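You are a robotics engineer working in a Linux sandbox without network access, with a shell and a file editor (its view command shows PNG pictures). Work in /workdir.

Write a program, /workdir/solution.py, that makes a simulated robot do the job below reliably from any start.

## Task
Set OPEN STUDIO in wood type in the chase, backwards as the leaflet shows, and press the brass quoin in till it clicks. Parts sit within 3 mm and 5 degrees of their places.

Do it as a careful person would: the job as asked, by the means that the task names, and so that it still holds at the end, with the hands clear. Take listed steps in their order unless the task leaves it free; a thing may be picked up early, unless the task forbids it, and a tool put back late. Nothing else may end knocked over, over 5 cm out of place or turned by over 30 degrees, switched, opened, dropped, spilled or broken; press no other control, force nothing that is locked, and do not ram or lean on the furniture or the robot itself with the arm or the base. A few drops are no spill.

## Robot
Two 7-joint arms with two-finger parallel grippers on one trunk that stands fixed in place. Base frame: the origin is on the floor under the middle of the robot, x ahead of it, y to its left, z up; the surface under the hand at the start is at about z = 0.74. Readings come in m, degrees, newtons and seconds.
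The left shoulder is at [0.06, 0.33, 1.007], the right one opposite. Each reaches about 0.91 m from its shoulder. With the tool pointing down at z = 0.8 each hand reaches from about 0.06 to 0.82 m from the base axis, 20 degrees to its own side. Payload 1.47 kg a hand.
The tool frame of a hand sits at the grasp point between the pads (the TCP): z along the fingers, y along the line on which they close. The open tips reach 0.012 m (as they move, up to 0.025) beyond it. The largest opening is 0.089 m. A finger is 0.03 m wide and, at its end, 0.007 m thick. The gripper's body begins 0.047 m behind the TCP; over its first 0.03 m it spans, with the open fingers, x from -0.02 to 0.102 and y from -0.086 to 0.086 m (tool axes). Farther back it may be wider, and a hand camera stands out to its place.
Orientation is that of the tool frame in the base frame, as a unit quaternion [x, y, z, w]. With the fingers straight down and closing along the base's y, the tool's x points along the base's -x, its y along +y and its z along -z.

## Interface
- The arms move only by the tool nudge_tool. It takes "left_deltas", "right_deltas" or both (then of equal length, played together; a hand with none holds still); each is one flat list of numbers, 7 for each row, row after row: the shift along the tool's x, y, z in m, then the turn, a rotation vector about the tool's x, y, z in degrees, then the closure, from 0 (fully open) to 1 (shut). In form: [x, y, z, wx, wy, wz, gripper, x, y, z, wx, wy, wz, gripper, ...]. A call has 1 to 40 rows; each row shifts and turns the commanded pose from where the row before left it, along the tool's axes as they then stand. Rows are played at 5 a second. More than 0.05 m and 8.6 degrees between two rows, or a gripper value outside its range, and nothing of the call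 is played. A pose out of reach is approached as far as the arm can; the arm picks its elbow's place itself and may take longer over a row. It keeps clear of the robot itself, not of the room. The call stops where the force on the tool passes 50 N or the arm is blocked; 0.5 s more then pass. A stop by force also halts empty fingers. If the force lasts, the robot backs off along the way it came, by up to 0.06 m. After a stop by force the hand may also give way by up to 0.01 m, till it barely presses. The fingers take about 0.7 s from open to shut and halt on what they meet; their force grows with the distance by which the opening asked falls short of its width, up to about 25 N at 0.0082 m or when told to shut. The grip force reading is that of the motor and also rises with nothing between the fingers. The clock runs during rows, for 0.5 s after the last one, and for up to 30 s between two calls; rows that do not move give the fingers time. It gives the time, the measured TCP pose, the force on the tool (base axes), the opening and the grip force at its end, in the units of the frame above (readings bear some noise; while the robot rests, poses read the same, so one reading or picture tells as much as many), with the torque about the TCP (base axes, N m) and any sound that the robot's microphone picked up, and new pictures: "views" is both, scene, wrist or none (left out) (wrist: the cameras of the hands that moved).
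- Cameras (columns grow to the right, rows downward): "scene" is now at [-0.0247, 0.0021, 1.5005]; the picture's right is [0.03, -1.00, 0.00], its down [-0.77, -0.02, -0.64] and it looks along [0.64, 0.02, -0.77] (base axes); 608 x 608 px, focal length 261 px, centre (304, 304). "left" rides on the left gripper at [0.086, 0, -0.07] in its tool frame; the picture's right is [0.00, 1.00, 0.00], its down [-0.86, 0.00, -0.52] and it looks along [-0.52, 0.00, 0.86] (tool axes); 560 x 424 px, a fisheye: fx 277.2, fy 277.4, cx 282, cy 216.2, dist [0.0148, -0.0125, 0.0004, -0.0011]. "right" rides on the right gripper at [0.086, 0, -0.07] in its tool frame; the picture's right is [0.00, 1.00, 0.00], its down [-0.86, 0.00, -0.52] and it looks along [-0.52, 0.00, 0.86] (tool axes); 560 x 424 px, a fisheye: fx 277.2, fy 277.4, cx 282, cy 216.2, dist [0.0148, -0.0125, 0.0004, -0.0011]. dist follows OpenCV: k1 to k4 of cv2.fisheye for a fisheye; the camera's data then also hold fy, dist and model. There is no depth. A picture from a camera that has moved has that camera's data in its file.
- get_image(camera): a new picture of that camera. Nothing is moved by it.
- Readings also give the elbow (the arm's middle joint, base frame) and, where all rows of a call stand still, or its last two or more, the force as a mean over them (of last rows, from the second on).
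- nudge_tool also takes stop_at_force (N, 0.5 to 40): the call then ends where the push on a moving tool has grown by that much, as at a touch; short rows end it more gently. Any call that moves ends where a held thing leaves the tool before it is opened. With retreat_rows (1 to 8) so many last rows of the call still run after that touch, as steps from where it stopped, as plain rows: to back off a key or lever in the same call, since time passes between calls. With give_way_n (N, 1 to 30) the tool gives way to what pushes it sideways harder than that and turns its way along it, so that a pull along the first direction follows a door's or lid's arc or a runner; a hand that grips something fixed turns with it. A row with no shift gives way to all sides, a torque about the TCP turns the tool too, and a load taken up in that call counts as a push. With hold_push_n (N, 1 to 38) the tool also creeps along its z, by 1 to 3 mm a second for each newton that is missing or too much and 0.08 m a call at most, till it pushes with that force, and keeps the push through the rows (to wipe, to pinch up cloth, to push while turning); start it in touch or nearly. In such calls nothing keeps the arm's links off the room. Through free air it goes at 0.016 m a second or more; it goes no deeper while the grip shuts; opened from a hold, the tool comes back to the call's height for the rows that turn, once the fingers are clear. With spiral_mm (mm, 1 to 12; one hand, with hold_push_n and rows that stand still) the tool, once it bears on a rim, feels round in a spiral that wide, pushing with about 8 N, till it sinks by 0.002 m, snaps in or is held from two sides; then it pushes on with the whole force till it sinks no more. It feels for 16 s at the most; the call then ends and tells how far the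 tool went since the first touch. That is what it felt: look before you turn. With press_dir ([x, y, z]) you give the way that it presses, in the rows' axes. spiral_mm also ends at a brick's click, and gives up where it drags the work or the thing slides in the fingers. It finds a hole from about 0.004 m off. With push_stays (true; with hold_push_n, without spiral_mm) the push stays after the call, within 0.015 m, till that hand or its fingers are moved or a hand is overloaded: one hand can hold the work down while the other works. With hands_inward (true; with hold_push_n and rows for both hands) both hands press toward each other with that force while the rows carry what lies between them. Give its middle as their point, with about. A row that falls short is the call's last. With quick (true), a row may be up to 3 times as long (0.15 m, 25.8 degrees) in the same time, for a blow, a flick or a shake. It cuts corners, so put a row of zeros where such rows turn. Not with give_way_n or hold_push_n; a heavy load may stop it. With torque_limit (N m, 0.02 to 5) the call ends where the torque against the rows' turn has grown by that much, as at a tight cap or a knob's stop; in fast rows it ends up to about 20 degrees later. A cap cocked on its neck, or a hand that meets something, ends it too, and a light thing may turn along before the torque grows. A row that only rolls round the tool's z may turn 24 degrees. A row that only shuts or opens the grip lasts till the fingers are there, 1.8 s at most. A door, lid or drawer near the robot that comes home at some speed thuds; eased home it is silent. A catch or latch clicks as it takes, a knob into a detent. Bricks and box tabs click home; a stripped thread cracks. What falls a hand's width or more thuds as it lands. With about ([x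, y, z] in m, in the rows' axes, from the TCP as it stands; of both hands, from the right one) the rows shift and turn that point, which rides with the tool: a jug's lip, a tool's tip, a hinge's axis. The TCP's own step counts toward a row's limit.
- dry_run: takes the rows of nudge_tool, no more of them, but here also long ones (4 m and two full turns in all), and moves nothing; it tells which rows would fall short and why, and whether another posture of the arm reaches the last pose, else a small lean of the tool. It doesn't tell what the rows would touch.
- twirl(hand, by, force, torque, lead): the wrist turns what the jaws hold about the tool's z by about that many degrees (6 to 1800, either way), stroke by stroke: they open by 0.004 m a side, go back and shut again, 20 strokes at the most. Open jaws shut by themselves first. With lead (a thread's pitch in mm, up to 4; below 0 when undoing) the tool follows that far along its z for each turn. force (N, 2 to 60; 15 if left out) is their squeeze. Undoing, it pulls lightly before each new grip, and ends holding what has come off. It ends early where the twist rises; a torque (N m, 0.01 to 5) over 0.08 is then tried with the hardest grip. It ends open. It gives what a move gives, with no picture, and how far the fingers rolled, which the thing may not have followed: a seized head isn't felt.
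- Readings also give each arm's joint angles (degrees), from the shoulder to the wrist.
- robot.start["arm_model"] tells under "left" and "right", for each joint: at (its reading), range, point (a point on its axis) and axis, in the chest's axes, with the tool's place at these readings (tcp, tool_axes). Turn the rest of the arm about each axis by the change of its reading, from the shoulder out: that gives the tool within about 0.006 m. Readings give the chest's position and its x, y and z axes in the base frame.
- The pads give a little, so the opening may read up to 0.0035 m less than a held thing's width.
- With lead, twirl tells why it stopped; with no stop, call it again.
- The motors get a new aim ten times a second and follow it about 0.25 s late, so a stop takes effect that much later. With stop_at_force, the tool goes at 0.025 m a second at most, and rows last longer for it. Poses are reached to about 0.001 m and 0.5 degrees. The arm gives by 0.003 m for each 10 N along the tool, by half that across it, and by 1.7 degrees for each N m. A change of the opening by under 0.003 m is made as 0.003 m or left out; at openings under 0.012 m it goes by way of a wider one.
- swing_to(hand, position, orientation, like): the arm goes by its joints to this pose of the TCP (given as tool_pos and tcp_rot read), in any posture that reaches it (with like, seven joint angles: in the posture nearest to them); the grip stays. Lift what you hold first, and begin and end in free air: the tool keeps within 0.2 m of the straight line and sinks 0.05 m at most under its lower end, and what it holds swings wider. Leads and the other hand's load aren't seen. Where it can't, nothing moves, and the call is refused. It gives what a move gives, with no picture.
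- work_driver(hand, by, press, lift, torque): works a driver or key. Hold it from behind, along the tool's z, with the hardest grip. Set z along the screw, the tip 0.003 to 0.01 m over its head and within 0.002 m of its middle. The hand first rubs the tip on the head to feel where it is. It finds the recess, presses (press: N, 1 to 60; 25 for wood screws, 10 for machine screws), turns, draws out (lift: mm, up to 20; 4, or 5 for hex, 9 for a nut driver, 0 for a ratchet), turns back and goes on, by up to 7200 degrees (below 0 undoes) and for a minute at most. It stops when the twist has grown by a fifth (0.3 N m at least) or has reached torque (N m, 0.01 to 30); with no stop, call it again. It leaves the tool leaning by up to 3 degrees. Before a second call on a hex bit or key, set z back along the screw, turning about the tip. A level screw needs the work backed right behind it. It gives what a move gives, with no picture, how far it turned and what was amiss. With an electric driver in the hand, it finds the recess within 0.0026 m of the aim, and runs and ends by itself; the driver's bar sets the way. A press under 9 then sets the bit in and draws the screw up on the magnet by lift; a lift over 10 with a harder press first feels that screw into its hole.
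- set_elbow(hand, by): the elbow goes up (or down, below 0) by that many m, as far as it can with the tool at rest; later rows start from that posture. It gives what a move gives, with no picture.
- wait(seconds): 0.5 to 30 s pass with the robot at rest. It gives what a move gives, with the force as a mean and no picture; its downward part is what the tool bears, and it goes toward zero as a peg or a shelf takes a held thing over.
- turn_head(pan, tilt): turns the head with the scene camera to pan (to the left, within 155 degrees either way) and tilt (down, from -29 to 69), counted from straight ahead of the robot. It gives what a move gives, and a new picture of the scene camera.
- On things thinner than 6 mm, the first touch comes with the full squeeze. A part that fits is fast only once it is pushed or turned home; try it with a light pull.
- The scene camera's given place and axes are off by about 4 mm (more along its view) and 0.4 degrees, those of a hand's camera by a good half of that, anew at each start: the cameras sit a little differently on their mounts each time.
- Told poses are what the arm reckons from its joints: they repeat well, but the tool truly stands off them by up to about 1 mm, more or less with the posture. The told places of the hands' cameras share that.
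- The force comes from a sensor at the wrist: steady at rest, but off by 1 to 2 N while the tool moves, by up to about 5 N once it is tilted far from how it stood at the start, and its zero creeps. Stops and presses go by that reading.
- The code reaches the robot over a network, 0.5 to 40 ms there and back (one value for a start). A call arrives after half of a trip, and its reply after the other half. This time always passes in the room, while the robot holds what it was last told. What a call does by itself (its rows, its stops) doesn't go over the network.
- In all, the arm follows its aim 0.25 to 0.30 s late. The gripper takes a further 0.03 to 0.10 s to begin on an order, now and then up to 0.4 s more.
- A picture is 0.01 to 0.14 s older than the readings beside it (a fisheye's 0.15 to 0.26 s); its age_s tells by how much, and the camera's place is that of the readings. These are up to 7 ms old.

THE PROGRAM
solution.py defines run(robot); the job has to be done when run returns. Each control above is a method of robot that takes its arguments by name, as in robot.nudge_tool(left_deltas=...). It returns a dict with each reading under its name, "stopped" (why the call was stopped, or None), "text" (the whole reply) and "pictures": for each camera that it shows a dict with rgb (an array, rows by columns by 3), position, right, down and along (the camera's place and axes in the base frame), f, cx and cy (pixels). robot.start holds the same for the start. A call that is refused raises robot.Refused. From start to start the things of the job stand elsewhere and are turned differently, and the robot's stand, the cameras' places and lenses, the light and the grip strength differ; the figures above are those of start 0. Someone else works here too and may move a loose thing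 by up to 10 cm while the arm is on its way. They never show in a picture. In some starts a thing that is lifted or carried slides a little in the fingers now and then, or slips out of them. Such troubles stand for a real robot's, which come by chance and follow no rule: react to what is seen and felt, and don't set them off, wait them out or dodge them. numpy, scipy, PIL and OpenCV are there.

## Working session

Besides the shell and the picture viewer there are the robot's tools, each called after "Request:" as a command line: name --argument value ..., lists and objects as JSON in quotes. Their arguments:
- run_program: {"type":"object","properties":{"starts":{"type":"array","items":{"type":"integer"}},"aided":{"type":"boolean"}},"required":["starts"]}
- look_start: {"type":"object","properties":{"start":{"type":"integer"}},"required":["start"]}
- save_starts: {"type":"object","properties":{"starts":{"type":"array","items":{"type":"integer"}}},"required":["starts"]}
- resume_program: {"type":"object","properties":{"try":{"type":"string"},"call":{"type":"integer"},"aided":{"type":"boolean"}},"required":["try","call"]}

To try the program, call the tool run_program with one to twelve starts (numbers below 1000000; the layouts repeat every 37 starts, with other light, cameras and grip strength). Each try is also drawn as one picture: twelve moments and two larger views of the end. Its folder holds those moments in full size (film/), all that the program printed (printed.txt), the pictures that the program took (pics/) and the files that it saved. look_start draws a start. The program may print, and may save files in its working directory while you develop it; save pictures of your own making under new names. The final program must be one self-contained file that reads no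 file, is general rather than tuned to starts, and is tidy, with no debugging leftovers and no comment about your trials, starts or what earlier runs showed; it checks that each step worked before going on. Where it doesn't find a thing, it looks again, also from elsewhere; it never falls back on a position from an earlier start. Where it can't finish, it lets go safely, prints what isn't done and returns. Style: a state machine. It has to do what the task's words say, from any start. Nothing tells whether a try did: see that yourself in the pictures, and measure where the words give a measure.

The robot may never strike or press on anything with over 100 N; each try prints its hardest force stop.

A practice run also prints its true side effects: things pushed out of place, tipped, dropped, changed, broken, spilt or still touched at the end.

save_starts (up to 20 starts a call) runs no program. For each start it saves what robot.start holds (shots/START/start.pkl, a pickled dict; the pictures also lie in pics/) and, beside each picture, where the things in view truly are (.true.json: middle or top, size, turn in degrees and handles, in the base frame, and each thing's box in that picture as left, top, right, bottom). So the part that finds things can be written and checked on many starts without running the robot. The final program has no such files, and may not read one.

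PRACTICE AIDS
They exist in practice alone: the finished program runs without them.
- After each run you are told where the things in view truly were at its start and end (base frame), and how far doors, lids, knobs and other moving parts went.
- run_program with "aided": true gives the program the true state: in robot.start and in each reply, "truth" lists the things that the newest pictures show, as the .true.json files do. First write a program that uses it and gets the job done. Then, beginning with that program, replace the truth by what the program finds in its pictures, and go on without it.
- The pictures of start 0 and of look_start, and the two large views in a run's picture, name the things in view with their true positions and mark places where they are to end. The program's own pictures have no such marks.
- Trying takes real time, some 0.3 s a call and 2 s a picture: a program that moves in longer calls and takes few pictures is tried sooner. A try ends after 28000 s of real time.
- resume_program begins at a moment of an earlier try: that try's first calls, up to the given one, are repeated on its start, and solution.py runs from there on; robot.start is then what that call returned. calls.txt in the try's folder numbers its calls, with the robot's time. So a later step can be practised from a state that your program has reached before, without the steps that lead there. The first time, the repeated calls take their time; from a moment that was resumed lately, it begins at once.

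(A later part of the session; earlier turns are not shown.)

```bash
cd /workdir; sed -n 295,362p src/h_main.py; sed -n 185,617p src/e_bench.py | head -220
```

```text
            self.make_way()
            return self.choose
        if self.plan is None:
            return self.look_again(f'there is no way to take the {slot.kind}')
        dbg('plan', self.plan.part.kind, self.plan.arm.name, self.plan.cost, self.plan.part.pose.p, 'tool', tool_angles(self.plan.pick.R), 'tip', self.plan.grip.to_world((0, 0, tip_reach(self.plan.width))) * 1000, '' if self.plan.final else 'rest', show=True)
        return self.approach

    def best_plan(self, plans):
        """The cheapest plan that the arm can follow. What has failed costs more, and so does one more stage."""
        def price(plan):
            return (plan.cost + 0.3 * (plan.arm is not self.busy) + 2 * self.tries[self.slot, plan.manner]
                    + 2 * self.tries[self.slot, 'stage'] * (not plan.final)
                    + 6 * sum(np.linalg.norm(spot - plan.part.pose.p) < 0.02 for spot in self.empty_spots))
        return next((plan for plan in sorted(plans, key=price)[:12] if self.in_reach(plan)), None)

    def in_reach(self, plan):
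        arm, down = plan.arm, plan.goal @ plan.grip
        lifted, above = plan.pick.shifted(0.04 * UP), down.shifted(0.03 * UP)
        self.make_way(arm)
        return arm.can_follow(self.way(arm, arm.pose, plan.hover) + [plan.pick]
                              + self.way(arm, lifted, above, loaded=True) + [down])

    # ---- states: taking a part

    def approach(self):
        """Hover over the part and look at it again; it may have been moved."""
        plan, bench = self.plan, self.bench
        if not self.travel(plan.arm, plan.hover, plan.opening, look=True):
            dbg('stopped', plan.arm.reply['stopped'], show=True)
            self.note('was not reached')
            return self.failed()
        picture = self.photo(plan.arm)
        before = plan.part
        part = bench.look_closer(before, picture)
        bench.forget_missing([picture])
        bench.discover([picture], within=0.26)
        if part is None:
            dbg('not there', show=True)
            self.note('was not where it had been seen')
            self.spot = before.pose.p
            self.empty_spots.append(self.spot)
            return self.look_around
        if part.kind in SAME_BOTH_WAYS and part.pose.R[:, 1] @ before.pose.R[:, 1] < 0:
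            part.pose = part.pose @ Pose((0, 0, 0), turn(UP, 180))
        plan.part = part
        moved = before.pose.inverse() @ part.pose
        dbg('seen', part.kind, moved.p * 1000, moved.yaw, part.pose.tilt, part.colour, part.edges)
        room = clearance(*stacked([plan.pick]), hand_boxes(plan.width, plan.opening),
                         self.planner.obstacles(part.pose.p, but=part))[0]
        if part.kind != before.kind or np.linalg.norm(moved.p) > 0.008 or np.trace(moved.R) < 2.97 or room < 0.3 * MM:
            return self.choose
        return self.grip

    def failed(self):
        """Note that the plan didn't work, so that another gets its turn."""
        self.tries[self.slot, self.plan.manner] += 1
        return self.choose

    def grip(self):
        plan, arm = self.plan, self.plan.arm
        above = plan.pick @ Pose((0, 0, -0.025))
        arm.follow(line(arm.pose, above, 0.005) + line(above, plan.pick, 0.004) + [plan.pick], stop_at_force=5)
        dbg('at pick', plan.pick.to_local(arm.pose.p) * 1000, arm.reply['stopped'] or '')
        if np.linalg.norm(arm.pose.p - plan.pick.p) > 2.5 * MM:
            dbg('met something', plan.pick.to_local(arm.pose.p) * 1000, show=True)
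            self.note('could not be gripped, as the fingers met something')
            self.back_out(arm)
            return self.failed()
def forme():
    """The slots in the leaflet's order. Type reads from right to left."""
    slots, y = [], CHASE_INNER[1] / 2
    for row in (('spacer', *'OPEN', 'spacer'), 'STUDIO'):
        x = CHASE_INNER[0] / 2
        for k, kind in enumerate(row):
            half = SHAPES[kind].half
            early, late = ([RIGHT], []) if k == len(row) - 1 else ([], [RIGHT])
            slots.append(Slot(kind, x - half[0], y - half[1], early, late, short=16 * MM))
            x -= 2 * half[0]
        y -= 2 * half[1] + SHAPES['stick'].half[1]
        slots.append(Slot('stick', 0, y, [], [AHEAD], drop=10 * MM))
        y -= SHAPES['stick'].half[1]
    return slots + [Slot('quoin', 0, y - SHAPES['quoin'].half[1], [AHEAD], [], drop=3 * MM)]


class Bench:
    """What is known of the work: chase (middle of its floor), board (middle of its top), leaflet and parts."""

    def __init__(self, chase, board):
        self.chase, self.board = chase, board
        self.leaflet = board @ Pose((0, BOARD_SIZE[1] / 2 + 0.02, -BOARD_SIZE[2]))
        self.slots, self.loose, self.survey = forme(), [], []
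        self.doubtful = False       # whether the chase may not be where it's thought to be
        self.random = np.random.default_rng(0)

    @property
    def in_forme(self):
        return [slot.part for slot in self.slots if slot.part]

    @property
    def table_z(self):
        return self.board.p[2] - BOARD_SIZE[2]

    def off_board(self, points):
        return (np.abs(self.board.to_local(points)[..., :2]) - BOARD_SIZE[:2] / 2).max(-1)

    def off_chase(self, points, size=CHASE_OUTER):
        return (np.abs(self.chase.to_local(points)[..., :2]) - size / 2).max(-1)

    def ground_under(self, points):
        ground = np.select([self.off_chase(points, CHASE_INNER + 0.004) < 0, self.off_chase(points) < 0,
                            self.off_board(points) < 0],
                           [self.chase.p[2], self.chase.p[2] + CHASE_WALL, self.board.p[2]], self.table_z)
        for part in self.in_forme:
            over = (np.abs(part.pose.to_local(points)) < part.shape.half + 1 * MM)[..., :2].all(-1)
            ground = np.where(over, part.pose.p[2] + part.shape.half[2], ground)
        return ground

    def chase_boxes(self):
        """Its floor, its walls and the ribs that hold the quoin."""
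        outer, inner = CHASE_OUTER / 2, CHASE_INNER / 2
        wall, z = (outer - inner) / 2, CHASE_WALL / 2
        boxes = [((0, 0, -CHASE_FLOOR / 2), (*outer, CHASE_FLOOR / 2))]
        for s in (-1, 1):
            boxes += [((s * (inner[0] + wall[0]), 0, z), (wall[0], outer[1], z)),
                      ((0, s * (inner[1] + wall[1]), z), (outer[0], wall[1], z)),
                      ((s * RIB_PLACE, RIB_SIZE[1] / 2 - inner[1], RIB_SIZE[2] / 2), RIB_SIZE / 2)]
        return [(self.chase @ Pose(middle), np.array(half)) for middle, half in boxes]

    def way_round(self, start, end):
        """Corners by which a part gets into the chase without passing over what is set."""
        if not self.in_forme or self.off_chase(start) < 0 or self.off_chase(end) > 0:
            return []
        x, y, z = self.chase.to_local(start)
        side = np.copysign(CHASE_INNER[0] / 2 + 0.035, x)
        front = min(slot.place[1] - slot.part.shape.half[1] for slot in self.slots if slot.part) - 0.035
        corners = [(side, y, z)] * int(abs(x) < abs(side)) + [(side, front, z)]
        return list(self.chase.to_world(corners)) if y > front else []

    def board_box(self):
        return self.board @ Pose((0, 0, -BOARD_SIZE[2] / 2)), BOARD_SIZE / 2

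    def leaflet_box(self):
        half = np.array([LEAFLET_SIZE[0] / 2 + 0.04, 0.05, LEAFLET_SIZE[1] / 2])
        return self.leaflet @ Pose((0, 0, 0), turn((1, 0, 0), -LEAFLET_LEAN)) @ Pose((0, *half[1:])), half

    def overlap(self, shape, places, axes, but=None):
        """For many poses of a part, how far it would reach into one that is set."""
        boxes = [part.box for part in self.in_forme if part is not but]
        return -clearance(places, axes, shape.body, boxes)

    def is_new(self, part):
        """Whether a part lies where no known one does. One that leans on raised type seems to reach into it."""
        return (all(box_distance(part.pose.p, other.box) > 0 for other in self.loose)
                and self.overlap(part.shape, *stacked([part.pose]))[0] < (7 if slant(part.pose.R) > 5 else 3) * MM)

    def strays(self):
        """The loose parts that lie in the chase or over its rim."""
        return [part for part in self.loose if self.off_chase(part.pose.to_world(part.shape.edge)).min() < -0.012
                or self.off_chase(part.pose.p) < 0.01]

    def boxes_near(self, point, but=None, within=0.07):
        """The things that may hide what lies at a point."""
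        boxes = [part.box for part in self.loose + self.in_forme if part is not but]
        return [box for box in boxes + self.chase_boxes() + [self.board_box()] if box_distance(point, box) < within]

    # ---- the fixed things

    def read_colours(self, picture):
        """Give a picture its votes for each material, with the board and the table as the standard."""
        uv = np.stack(np.meshgrid(*[np.arange(0, n, 6) for n in picture.clear.shape[::-1]]), -1).reshape(-1, 2)
        points = picture.on_level(uv, self.board.p[2])
        off = self.off_board(points)
        plain = (picture.shows(uv) & (self.off_chase(points) > 0.025) & (np.abs(off) > 0.015) & (off < 0.15)
                 & (self.board.to_local(points)[:, 1] < BOARD_SIZE[1] / 2))
        values = colour_of(sample(picture.smooth, uv)) - np.outer(off > 0, TABLE_COLOUR)
        picture.take_standard(np.median(values[plain] if plain.sum() > 30 else values, axis=0))

    def measure_fixed_things(self, pictures):
        """Fit chase, board and leaflet; tells whether the first two were seen."""
        match, chase = find_slab(pictures, CHASE_OUTER, self.chase.p[2] + 6 * MM, CHASE_INNER * bool(self.in_forme))
        boxes, freedom = [part.box for part in self.in_forme], (0.03, 0.03, 0.002, 0.01, 0.01, 5)
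        chase = fit(CHASE, chase.shifted(-6 * MM * UP), pictures, freedom, (6, 5, 4, 3, 2, 1.5), boxes)
        # Two cameras never quite agree, which would show as a false height: each tells it by itself.
        z = np.mean([fit(CHASE, chase, list(own), freedom, boxes=boxes).p[2]
                     for _, own in itertools.groupby(pictures, lambda picture: picture.mount)])
        chase = fit(CHASE, Pose((*chase.p[:2], z), chase.R), pictures, LEVEL, (2, 1.5, 1, 1), boxes)
        board = self.board if self.survey else self.board.shifted(chase.p - self.chase.p)
        board = fit(BOARD, Pose((*board.p[:2], chase.p[2] - CHASE_FLOOR), board.R), pictures, LEVEL,
                    (15, 12, 8, 5, 3, 2, 1.5, 1, 1))
        dbg('fixed', match, chase.p * 1000, chase.yaw, board.p * 1000, edge_support(CHASE, chase, pictures)[0], edge_support(BOARD, board, pictures)[0])
        if match < 0.6 or min(edge_support(CHASE, chase, pictures)[0], edge_support(BOARD, board, pictures)[0]) < 0.3:
            return False
        self.move_chase(chase)
        self.board, self.survey, self.doubtful = board, pictures, False
        for picture in pictures:
            self.read_colours(picture)
        self.measure_leaflet(pictures)
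        return True

    def measure_leaflet(self, pictures):
        """Find the leaflet's foot: where white paper begins behind the board, on the left and on the right."""
        depths = BOARD_SIZE[1] / 2 + np.arange(0.012, 0.15, 0.002)
        feet = []
        for side in (-1, 1):
            grid = np.stack(np.meshgrid(side * np.linspace(0.03, 0.17, 30), depths, [-BOARD_SIZE[2]]), -1)[:, :, 0]
            points = self.board.to_world(grid)
            white, seen = np.zeros((2, len(depths)))
            for picture in pictures:
                uv = picture.project(points)
                shown = picture.shows(uv) & (np.linalg.norm(points - picture.camera.p, axis=-1) < 0.36)
                white += np.sum(shown & (sample(picture.warmth, uv) < -0.4), 1)
                seen += shown.sum(1)
            feet.append(depths[np.argmax(white > 0.4 * seen + 2)])
        yaw = np.clip(np.degrees((feet[1] - feet[0]) / 0.2), -3, 3)
        self.leaflet = self.board @ Pose((0, min(np.mean(feet), min(feet) + 0.005), -BOARD_SIZE[2]), turn(UP, yaw))

    def is_bare(self, spot, radius):
        """Whether the last survey showed bare table or board all round a spot."""
        points = spot + radius * np.vstack([turn(UP, np.arange(0, 360, 20)) @ (r, 0, 0) for r in (0.35, 0.7, 1)])
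        best = np.zeros(len(points))
        for picture in self.survey:
            if np.linalg.norm(picture.camera.p - spot) < 0.42:
                uv = picture.project(points)
                best = np.maximum(best, picture.shows(uv) * sample(picture.bare, uv))
        return np.mean(best > 0.5) > 0.93

    # ---- the loose parts

    def views_of(self, shape, pose, pictures, least=0.45):
        """The pictures that show a part best, the best first."""
        points = pose.to_world(shape.edge[::7])
        share = np.array([picture.shows(picture.project(points)).mean() for picture in pictures])
        distance = np.array([np.linalg.norm(picture.camera.p - pose.p) for picture in pictures])
        order = np.argsort(distance / (share + 0.01))
        return [pictures[k] for k in order[:4] if share[k] > least and distance[k] < 0.42]

    def laid_flat(self, shape, pose, eye):
        """The pose moved along the line of sight till it lies flat on the ground."""
        R = levelled(pose.R)
        z = self.ground_under(pose.p) + np.abs(R[2]) @ shape.half
        return Pose(eye + (pose.p - eye) * (z - eye[2]) / (pose.p[2] - eye[2]), R)

    def plausibility(self, part):
        """A factor for a slanting pose: the part needs something to lean on, and can't lie in the ground."""
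        points = part.pose.to_world(part.shape.edge)
        ground = self.ground_under(points)
        if np.sort(points[:, 2] - ground)[len(points) // 10] < -7 * MM:
            return 0.2
        leans = any(box_distance(points, other.box).min() < 3 * MM for other in self.loose + self.in_forme
                    if np.linalg.norm(other.pose.p - part.pose.p) > 0.012)
        return 0.9 if leans or np.ptp(ground) > 3 * MM and abs(np.min(points[:, 2] - ground)) < 5 * MM else 0.6

    def settle(self, kind, pose, pictures, boxes, reaches=(3, 2, 1.5, 1, 1)):
        """The part that the pictures show near a pose: lying flat, unless they clearly say otherwise."""
        shape = SHAPES[kind]
        free = fit_part(kind, pose, pictures, FREE, reaches, boxes)
        free.evidence *= self.plausibility(free)
        flats = [self.laid_flat(shape, start, pictures[0].camera.p) for start in (free.pose, pose)]
        if np.linalg.norm(flats[0].p - flats[1].p) < 1.5 * MM:
            del flats[1]
        flat = best_of(fit_part(kind, start, pictures, LEVEL, reaches[1:], boxes) for start in flats)
        near = slant(free.pose.R) < 2.5 and np.linalg.norm(free.pose.p - flat.pose.p) < 2.5 * MM
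        return flat if flat.merit > (0.7 if near else 1) * free.merit else free

    def unexplained_patches(self, picture, materials, within):
        """Patches of a picture in a part's colours where no known thing is: (rank, pixel) for each."""
        mask = ((picture.shares[list(materials)].sum(0) > 0.55) * picture.clear).astype(np.uint8)
        if PALE in materials:
            mask = cv2.morphologyEx(mask, cv2.MORPH_CLOSE, np.ones((3, 3), np.uint8))
        known = [part.box for part in self.loose + self.in_forme]
        if DARK in materials:
            iron = self.hull_mask(picture, [(self.chase, np.append(CHASE_OUTER / 2, CHASE_WALL))])
            mask[(iron > 0) & (picture.shares[PALE] < 0.4)] = 0
        mask[self.hull_mask(picture, known) > 0] = 0
        count, labels, stats, middles = cv2.connectedComponentsWithStats(
            cv2.morphologyEx(mask, cv2.MORPH_OPEN, np.ones((3, 3), np.uint8)))
        cut = set(np.unique(labels[cv2.erode(picture.clear, np.ones((5, 5))) == 0]))
        patches = []
        for k in range(1, count):
            place = picture.on_level(middles[k], self.board.p[2] + 0.01)
            distance = np.linalg.norm(place - picture.camera.p)
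            area = stats[k, cv2.CC_STAT_AREA] * (distance / MM / picture.focal[0]) ** 2
            if (distance > within or not 200 < area < 9000 or self.off_board(place) > 0.2
                    or self.board.to_local(place)[1] > BOARD_SIZE[1] / 2 + 0.1
                    or hidden(place[None], picture.camera.p, [self.leaflet_box()])[0]
                    or picture.shares[materials[-1]][labels == k].mean() < 0.2):
                continue
            patches.append((distance + 0.2 * (k in cut), middles[k]))
```

```bash
cd /workdir; sed -n 405,617p src/e_bench.py
```

```text
        return patches

    @staticmethod
    def hull_mask(picture, boxes):
        mask = np.zeros(picture.clear.shape, np.uint8)
        for pose, half in boxes:
            corners = CORNERS * (half + 2 * MM)
            outline = np.vstack([np.linspace(a, b, 5) for a, b in itertools.combinations(corners, 2)])
            hull = cv2.convexHull(np.round(picture.project(pose.to_world(outline))).astype(np.int32))
            cv2.fillConvexPoly(mask, hull, 1)
        return mask

    def likely_axes(self, kind, place, fallen):
        """Ways a part may lie at a place: on a face, or tipped over the board's edge; if fallen, over anything."""
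        faces = FACES_UP if kind in LETTER_WIDTHS else FACES_UP[:2] + FACES_UP[3:4] * (kind != 'stick')
        yaws = turn(UP, np.arange(0, 360 if kind in LETTER_WIDTHS else 180, 4 if kind == 'stick' else 10))
        flat = np.concatenate([yaws @ face for face in faces])
        local, axes = self.board.to_local(place), [flat]
        for k, side in itertools.product((0, 1), (-1, 1)):
            if fallen or abs(side * local[k] - BOARD_SIZE[k] / 2) < 0.04:
                hinge, tips = np.cross(UP, side * self.board.R[:, k]), (7,) if kind == 'stick' else (16, 30)
                axes += [turn(hinge, tip) @ (flat if fallen else yaws) for tip in tips]
        return np.concatenate(axes)

    def identify(self, picture, pixel, kinds, pictures, fallen):
        """The part that best explains a patch of a picture, if any does."""
        place = picture.on_level(pixel, self.board.p[2] + 0.008)
        boxes = self.boxes_near(place, within=0.04)
        others = [view for view in self.views_of(SHAPES['O'], Pose(place), pictures) if view is not picture]
        views = [picture] + others[:2]
        guesses = []
        for kind in kinds:
            shape, axes = SHAPES[kind], self.likely_axes(kind, place, fallen)
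            above = np.abs(axes[:, 2]) @ shape.half
            for ground in set(np.round(self.ground_under(place + 0.014 * CORNERS), 4)):
                places = picture.on_level(pixel, (ground + above)[:, None])
                evidence = colour_evidence(shape, places, axes, views[:1])[0]
                guesses += [(evidence[k], kind, Pose(places[k], axes[k])) for k in self.distinct_best(evidence, axes)]
        guesses = sorted(guesses, key=lambda guess: -guess[0])[:28 if fallen else 14]
        guesses = [self.climb(kind, pose, views) for _, kind, pose in guesses]
        guesses = sorted(guesses, key=lambda guess: -guess[0])[:10 if fallen else 6]
        parts = []
        for evidence, kind, pose in guesses:
            views = self.views_of(SHAPES[kind], pose, pictures)
            if views and evidence > max(100, 0.6 * guesses[0][0]):
                parts.append(self.settle(kind, pose, views, boxes))
        if not parts:
            return None
        part = self.best_reading(best_of(parts), boxes)
        return part if part.confirmed else None

    def best_reading(self, part, boxes):
        """The part, or what else might lie in its place: another letter, or the block on another face."""
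        pose, views = part.pose, part.views
        if part.kind in LETTER_WIDTHS:
            unseen = collections.Counter('OPENSTUDIO') - collections.Counter(
                other.kind for other in self.loose + self.in_forme if not other.unreadable)
            others = [Part(kind, pose @ Pose((0, 0, 0), turn(AHEAD, roll) @ turn(UP, yaw)))
                      for kind in LETTER_WIDTHS for roll in (0, 90, 180, 270)
                      for yaw in (0, 180)[:1 if kind in SAME_BOTH_WAYS else 2]]
            others = [other for other in others if not other.unreadable or other.kind in unseen
                      and (part.unreadable or part.edges < 0.7)]
            for other in others:
                if slant(pose.R) < 1:
                    other.pose = self.laid_flat(other.shape, other.pose, other.pose.p + UP)
            others = sorted(others, key=lambda other: -other.judge(views, boxes).merit)[:4 + 4 * part.unreadable]
            bonus = 1 if not part.unreadable else 1.1 if part.kind in unseen else 0.7
        else:
            long_axis = np.eye(3)[part.shape.half.argmax()]
            rolls, bonus = ((90, 180, 270), 1.2) if part.kind == 'quoin' else ((90,), 1)
            others = [Part(part.kind, pose @ Pose((0, 0, 0), turn(long_axis, roll))) for roll in rolls]
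        rival = best_of(self.settle(other.kind, other.pose, views, boxes) for other in others)
        return rival if rival and rival.merit > bonus * part.merit else part

    @staticmethod
    def distinct_best(evidence, axes, count=3):
        chosen = []
        for k in np.argsort(-evidence)[:60]:
            if len(chosen) < count and all(np.sum(axes[k] * axes[j]) < 2.5 for j in chosen):
                chosen.append(k)
        return chosen

    def climb(self, kind, pose, pictures):
        """Improve a rough pose by its colours, in a random search that narrows."""
        shape, place, axes = SHAPES[kind], pose.p, pose.R
        spin = np.radians(6) * min(1, 0.03 / shape.half.max())
        for width in (1.3, 1.1, 0.9, 0.7, 0.5, 0.3):
            steps = self.random.normal(size=(40, 6)) * width * (self.random.random((40, 6)) < 0.6)
            steps[0] = 0
            places = place + (steps[:, :3] * (1.5 * MM + 0.1 * shape.half)) @ axes.T * (1, 1, 0.6)
            turned = Rotation.from_rotvec(steps[:, 3:] * spin * (0.5, 0.5, 1)).as_matrix() @ axes
            evidence = colour_evidence(shape, places, turned, pictures)[0]
            best = evidence.argmax()
            place, axes = places[best], turned[best]
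        return evidence[best], kind, Pose(place, axes)

    def discover(self, pictures, within=0.4, fallen=False):
        """Add the unknown parts that lie within a range of the cameras; if fallen, search harder for odd poses."""
        known = len(self.loose)
        for materials, kinds in FAMILIES:
            tried = []
            while True:
                patches = [(rank, k, pixel) for k, picture in enumerate(pictures)
                           for rank, pixel in self.unexplained_patches(picture, materials, within)
                           if not any(j == k and np.linalg.norm(pixel - old) < 4 for j, old in tried)]
                for _, k, pixel in sorted(patches, key=lambda patch: patch[0]):
                    tried.append((k, pixel))
                    part = self.identify(pictures[k], pixel, kinds, pictures, fallen=False)
                    if fallen and (part is None or part.edges < 0.7):
                        part = best_of([part, self.identify(pictures[k], pixel, kinds, pictures, fallen=True)])
                    if part and self.is_new(part):
                        self.loose.append(part)
                        break
                else:
                    break
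        self.loose[known:] = [self.best_reading(part, self.boxes_near(part.pose.p, but=part))
                              if part.unreadable else part for part in self.loose[known:]]

    def forget_missing(self, pictures):
        """Drop the loose parts that new pictures should show and don't."""
        for part in list(self.loose):
            views = [view for view in self.views_of(part.shape, part.pose, pictures, least=0.7)
                     if np.linalg.norm(view.camera.p - part.pose.p) < 0.26]
            boxes = self.boxes_near(part.pose.p, but=part)
            if views and Part(part.kind, part.pose).judge(views, boxes).colour < -0.1:
                self.loose.remove(part)

    def look_closer(self, part, picture):
        """Measure a loose part anew in a close picture. Gives the part as now known, or None if it's gone."""
        self.loose.remove(part)
        boxes = self.boxes_near(part.pose.p)
        seen = self.settle(part.kind, part.pose, [picture], boxes)
        if max(seen.pose.tilt, part.pose.tilt) > 1 and np.linalg.norm(seen.pose.p - part.pose.p) < 6 * MM:
            together = self.settle(part.kind, part.pose, [picture] + part.views[:3], boxes)
            if Part(together.kind, together.pose).judge([picture], boxes).edges > 0.8 * seen.edges:
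                seen = together
        seen = self.best_reading(seen, boxes)
        if not seen.confirmed or seen.colour + seen.edges < 0.9:
            return None
        self.loose.append(seen)
        return seen

    # ---- the forme

    def find_seated(self, part, pictures):
        """A part as the pictures show it on the chase's floor, near where it was."""
        shape, was = part.shape, self.chase.inverse() @ part.pose
        was.p[2] = shape.half[2]
        boxes = self.boxes_near(part.pose.p, but=part, within=0.1)
        steps = np.array(list(itertools.product(np.arange(-8, 7, 2) * MM, np.arange(-14, 7, 2) * MM, range(-6, 7, 3))))
        steps[:, 2] *= min(1, 0.03 / shape.half[0])
        places, axes = was.p + steps * (1, 1, 0), turn(UP, steps[:, 2]) @ was.R
        inside = (np.abs(places) + np.abs(axes) @ shape.half)[:, :2] < CHASE_INNER / 2 + 2 * MM
        places, axes = self.chase.to_world(places), self.chase.R @ axes
        possible = inside.all(1) & (self.overlap(shape, places, axes, but=part) < 3 * MM)
        evidence = colour_evidence(shape, places, axes, pictures, boxes)[0] - 1e4 * ~possible
        nearby = np.argmax(evidence - 1e4 * (np.abs(steps[:, :2]).max(1) > 3 * MM))
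        starts = [self.chase @ was] + [Pose(places[k], axes[k]) for k in {nearby, *np.argsort(-evidence)[:2]}]
        freedom = (0.4 * MM if part.kind == 'stick' else 2 * MM, 2 * MM, 1e-5, 0.01, 0.01, 3)
        found = [fit_part(part.kind, start, pictures, freedom, (1.5, 1.5, 1, 1), boxes, self.chase.R)
                 for start in starts]
        found[0].evidence *= 1.1
        return best_of(found)

    def seek_at(self, slot, pictures):
        """Add a slot's part if it stands in or short of the slot, where it's hard to tell from the set ones."""
        part = best_of(self.find_seated(Part(slot.kind, self.chase @ Pose(slot.place - short * AHEAD)), pictures)
                       for short in (0, 16 * MM))
        dbg('seek', slot.kind, (self.chase.to_local(part.pose.p) - slot.place) * 1000, part.colour, part.edges)
        if part.confirmed and self.is_new(part):
            self.loose.append(self.best_reading(part, self.boxes_near(part.pose.p)))

    def stands_at(self, slot, part, short=3 * MM, skew=4):
        """Whether a part stands in a slot, or no more than so far short of it and so many degrees askew."""
        local = self.chase.inverse() @ part.pose
        x, y, z = local.p - slot.place
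        period = 180 if slot.kind in SAME_BOTH_WAYS else 360
        return (part.kind == slot.kind and part.pose.tilt < 6 and abs(x) < 5 * MM and -short < y < 3 * MM
                and abs(z) < 3 * MM and abs((local.yaw + period / 2) % period - period / 2) < skew)

    def review_forme(self, pictures):
        """Measure the set parts anew. Gives the slots whose parts are in doubt."""
        doubts = []
        for slot in self.slots:
            if slot.part:
                views = self.views_of(slot.part.shape, slot.part.pose, pictures)
                part = self.find_seated(slot.part, views) if views else slot.part
                local = self.chase.inverse() @ part.pose  # dbg
                dbg('  forme', slot.kind, (local.p - slot.place)[:2] * 1000, (local.yaw + 90) % 180 - 90, part.colour, part.edges, show=not part.confirmed)
                if part.belied:
                    doubts.append(slot)
                elif part.confirmed or not slot.part.confirmed:
                    slot.part = part
        return doubts

    def follow_chase(self, pictures, boxes=()):
        """Measure the chase anew, since it may slide; what is set in it goes along. Tells whether it was seen."""
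        boxes = [part.box for part in self.in_forme + self.loose] + list(boxes)
        for reaches in ((2.5, 1.5, 1, 1), (10, 7, 5, 3, 2, 1, 1)):
            chase = fit(CHASE, self.chase, pictures, (0.005, 0.005, 1e-5, 0.01, 0.01, 2), reaches, boxes)
            support, count = edge_support(CHASE, chase, pictures, boxes)
            dbg('  follow', support, count)
            if support > 0.5 and count > 60:
                self.move_chase(chase)
                return True
        return False

    def move_chase(self, chase):
        for part in self.in_forme:
            part.pose = chase @ self.chase.inverse() @ part.pose
        self.chase = chase
```

```bash
cd /workdir; ls runs/026_start63/pics | grep png | tail -82 | head -50 | tr '\n' ' '; sed -n 325,345p runs/026_start63/calls.txt; cat /tmp/mm.py; cat replay.py; cat src/z_dbg.py
```

```text
315_left.png 319_left.png 333_left.png 335_left.png 343_left.png 345_left.png 349_left.png 372_left.png 376_right.png 381_right.png 384_right.png 385_right.png 386_right.png 387_right.png 388_right.png 390_right.png 391_right.png 392_right.png 393_right.png 394_right.png 395_right.png 396_right.png 398_left.png 399_left.png 400_left.png 401_left.png 402_left.png 403_left.png 404_left.png 405_left.png 406_left.png 408_left.png 409_left.png 410_left.png 411_left.png 412_left.png 413_left.png 415_left.png 416_left.png 417_left.png 419_right.png 420_right.png 421_right.png 422_right.png 423_right.png 424_right.png 425_right.png 426_right.png 427_right.png 429_right.png 325 834.0 s nudge_tool
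326 836.5 s nudge_tool
327 851.9 s nudge_tool
328 855.4 s swing_to
329 855.4 s dry_run
330 859.5 s nudge_tool
331 863.4 s nudge_tool
332 864.5 s nudge_tool
333 866.0 s nudge_tool
334 867.7 s nudge_tool
335 868.6 s nudge_tool
336 870.0 s nudge_tool
337 872.9 s nudge_tool
338 876.5 s nudge_tool
339 880.0 s nudge_tool
340 883.5 s nudge_tool
341 917.3 s nudge_tool
342 919.3 s nudge_tool
343 921.2 s nudge_tool
344 923.2 s nudge_tool
345 925.7 s nudge_tool
import sys,glob,cv2,numpy as np
run=sys.argv[1]; ims=[]
for n in sys.argv[2].split(','):
    f=glob.glob(f'/workdir/runs/{run}/pics/{n}*.png')[0]; i=cv2.imread(f); cv2.putText(i,f.split('/')[-1],(5,20),0,0.6,(0,255,0),2); ims.append(i)
while len(ims)%4: ims.append(0*ims[0])
o=np.vstack([np.hstack(ims[k:k+4]) for k in range(0,len(ims),4)])
cv2.imwrite('/tmp/o.png',cv2.resize(o,None,fx=.8,fy=.8,interpolation=cv2.INTER_AREA))
import os; os.environ["OMP_NUM_THREADS"]=os.environ["OPENBLAS_NUM_THREADS"]="1"
import glob, json, pickle, sys, numpy as np, cv2
for f in sorted(glob.glob('/workdir/src/[a-h]_*.py'))+['/workdir/src/z_dbg.py']: exec(compile(open(f).read(),f,'exec'))
import vis
np.set_printoptions(precision=2,suppress=True,linewidth=170)
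QUIET=[False]
def dbg(*args, show=False):
    if not QUIET[0]: print(' '.join(f'{a:.2f}' if isinstance(a,(float,np.floating)) else str(np.round(a,3)) if isinstance(a,(np.ndarray,list)) else str(a) for a in args))
class End(Exception): pass
class Run:
    class Refused(Exception): pass
    def __init__(s,name):
        s.dir=glob.glob(f'/workdir/runs/{name}')[0]+'/'; s.items=[]; s.at=0
        with open(s.dir+'record.pkl','rb') as f:
            while True:
                try: s.items.append(pickle.load(f))
                except EOFError: break
        import re
        tags=[t for c,e in s.items if e[2][0]=='call' for t in re.findall(r"'file', '(\w+)'",str(e))]
        files=sorted(glob.glob(s.dir+'pics/*.png'),key=lambda f:(int(f.split('/')[-1].split('_')[0]),f))
        s.files=dict(zip(tags,[f for f in files if '/000_' not in f]))
    def load(s,n): return cv2.imread(s.files[n])[:,:,::-1].copy()
    def states(s,name=None): return [(k,c,e[2][1]) for k,(c,e) in enumerate(s.items) if e[2][0]=='state' and name in (None,e[2][1])]
    def restore(s,k):
        s.at=k; s.count=s.items[k][0]; return decode(s.items[k][1],{},s,s.load)[2]
    def state_at(s,count,name):
        return s.restore([k for k,c,n in s.states(name) if c==count][0])
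    def next(s,name):
        while True:
            s.at+=1
            if s.at>=len(s.items): raise End()
            c,e=s.items[s.at]
            if e[2][0]=='call' and e[2][1]==name: s.count=c; return decode(e,{},s,s.load)[3]
    def nudge_tool(s,**kw): return s.next('nudge_tool')
    def turn_head(s,**kw): return s.next('turn_head')
    def swing_to(s,**kw): return s.next('swing_to')
    def dry_run(s,**kw): return {'text':''}
    def next_picture(s,C):
        while True:
            r=s.next('nudge_tool')
            if r.get('pictures') and not r['stopped']:
                arm=[a for a in C.arms if a.name in r['pictures']][0]; arm.read(r)
                return C.photo(arm,C.plan.width if C.held else None)
def draw(im,pic,shape,pose,k=1,off=(0,0),col=(0,255,0)):
    i,P=shape.edges_from(pose.to_local(pic.camera.p))
    for u,v in (pic.project(pose.to_world(P))-off+0.5)*k-0.5: cv2.circle(im,(int(round(u)),int(round(v))),1 if k>2 else 0,col,-1)
def overlay(pic,parts,k=2,box=(0,0,560,424),extra=()):
    x0,y0,x1,y1=box; im=cv2.resize(pic.rgb[y0:y1,x0:x1],None,fx=k,fy=k,interpolation=cv2.INTER_CUBIC)
    for p in parts: draw(im,pic,p.shape,p.pose,k,(x0,y0))
    for sh,po in extra: draw(im,pic,sh,po,k,(x0,y0),(0,255,255))
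    return im


import pickle, os, time


def dbg(*args, show=False):
    text = ' '.join(f'{a:.2f}' if isinstance(a, (float, np.floating)) else np.array2string(np.asarray(a, float), precision=3 if np.abs(a).max() < 1.2 else 1, suppress_small=True, floatmode='fixed') if isinstance(a, (np.ndarray, list)) else str(a) for a in args)
    with open('log.txt', 'a') as f:
        f.write(('* ' if show else '  ') + text + '\n')


def encode(o, memo):
    if isinstance(o, (Recorder,)):
        return ('@', 'robot')
    if isinstance(o, Shape):
        return ('@', 'shape', next(k for k, v in SHAPES.items() if v is o))
    if isinstance(o, np.random.Generator):
        return ('@', 'rng')
    if isinstance(o, (Pose, Part, Slot, Plan, Arm, Bench, Planner, Compositor, HandPicture)):
        if id(o) in memo:
            return ('@', 'ref', id(o))
        memo[id(o)] = o
        d = dict(o.__dict__)
        if isinstance(o, HandPicture):
            d = dict(args=o.args, standard=getattr(o, 'standard', None))
        return ('@', 'obj', id(o), type(o).__name__, encode(d, memo))
    if isinstance(o, dict):
        return ('@', type(o).__name__, [(encode(k, memo), encode(v, memo)) for k, v in o.items() if not (isinstance(k, str) and k == 'rgb')])
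    if isinstance(o, (list, tuple)):
        return ('@', 'list' if isinstance(o, list) else 'tuple', [encode(v, memo) for v in o])
    if isinstance(o, np.ndarray):
        return ('@', 'array', o.tolist())
    if isinstance(o, np.generic):
        return o.item()
    return o


def decode(o, memo, robot, load):
    if not (isinstance(o, tuple) and o and o[0] == '@'):
        return o
    d = lambda v: decode(v, memo, robot, load)
    tag = o[1]
    if tag == 'robot': return robot
    if tag == 'shape': return SHAPES[o[2]]
    if tag == 'rng': return np.random.default_rng(0)
    if tag == 'ref': return memo[o[2]]
    if tag == 'array': return np.array(o[2])
    if tag == 'list': return [d(v) for v in o[2]]
    if tag == 'tuple': return tuple(d(v) for v in o[2])
    if tag == 'obj':
        cls = globals()[o[3]]
        x = memo[o[2]] = cls.__new__(cls)
        fields = d(o[4])
        if cls is HandPicture:
            x.__init__(*fields['args'])
            if fields['standard'] is not None:
                x.take_standard(fields['standard'])
        else:
            x.__dict__.update(fields)
        return x
    r = {d(k): d(v) for k, v in o[2]}
    if 'file' in r:
        r['rgb'] = load(r['file'])
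    return collections.Counter(r) if tag == 'Counter' else r


_init, _standard = HandPicture.__init__, HandPicture.take_standard
def _init2(self, *args):
    self.args = args
    _init(self, *args)
def _standard2(self, colour):
    self.standard = colour
    _standard(self, colour)
HandPicture.__init__, HandPicture.take_standard = _init2, _standard2


class Recorder:
    def __init__(self, robot):
        self.robot, self.Refused, self.start, self.count, self.fault = robot, robot.Refused, robot.start, 0, None
        self.write('start', self.start)

    def write(self, *item):
        with open('record.pkl', 'ab') as f:
            pickle.dump((self.count, encode(item, {})), f)

    def __getattr__(self, name):
        def call(**kw):
            if self.fault:
                kw = self.fault(name, kw)
            self.count += 1
            try:
                reply = getattr(self.robot, name)(**kw)
            except self.Refused as e:
                self.write('refused', name, kw, str(e))
                raise
            for camera, data in reply.get('pictures', {}).items():
                data['file'] = '%03d_%s' % (self.count, camera)
            self.write('call', name, kw, reply)
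            if 'heard' in reply['text']:
                dbg([l for l in reply['text'].split('\n') if 'heard' in l][0], show=True)
            return reply
        return call


def dbg_robot(robot):
    return Recorder(robot)


def dbg_state(self, state):
    dbg(state.__name__, self.robot.count, '%.0fs' % time.process_time())
    self.robot.write('state', state.__name__, self)
    for hook in HOOKS:
        hook(self, state.__name__)


HOOKS = []
```

```bash
cd /workdir; python3 /tmp/mm.py 026_start63 372,376,381,384,385,386,387,388; ls runs/026_start63; cat runs/026_start63/pics/385_right.json
```

```text
calls.txt
film
film.png
pics
printed.txt
solution.py
{"position": [0.6116, 0.0389, 0.9234], "right": [0.9657, -0.2598, -0.0014], "down": [-0.2215, -0.8264, 0.5178], "along": [-0.1357, -0.4997, -0.8555], "f": 277.2, "cx": 282.0, "cy": 216.2, "fy": 277.4, "dist": [0.0148, -0.0125, 0.0004, -0.0011], "model": "fisheye", "age_s": 0.212}
```

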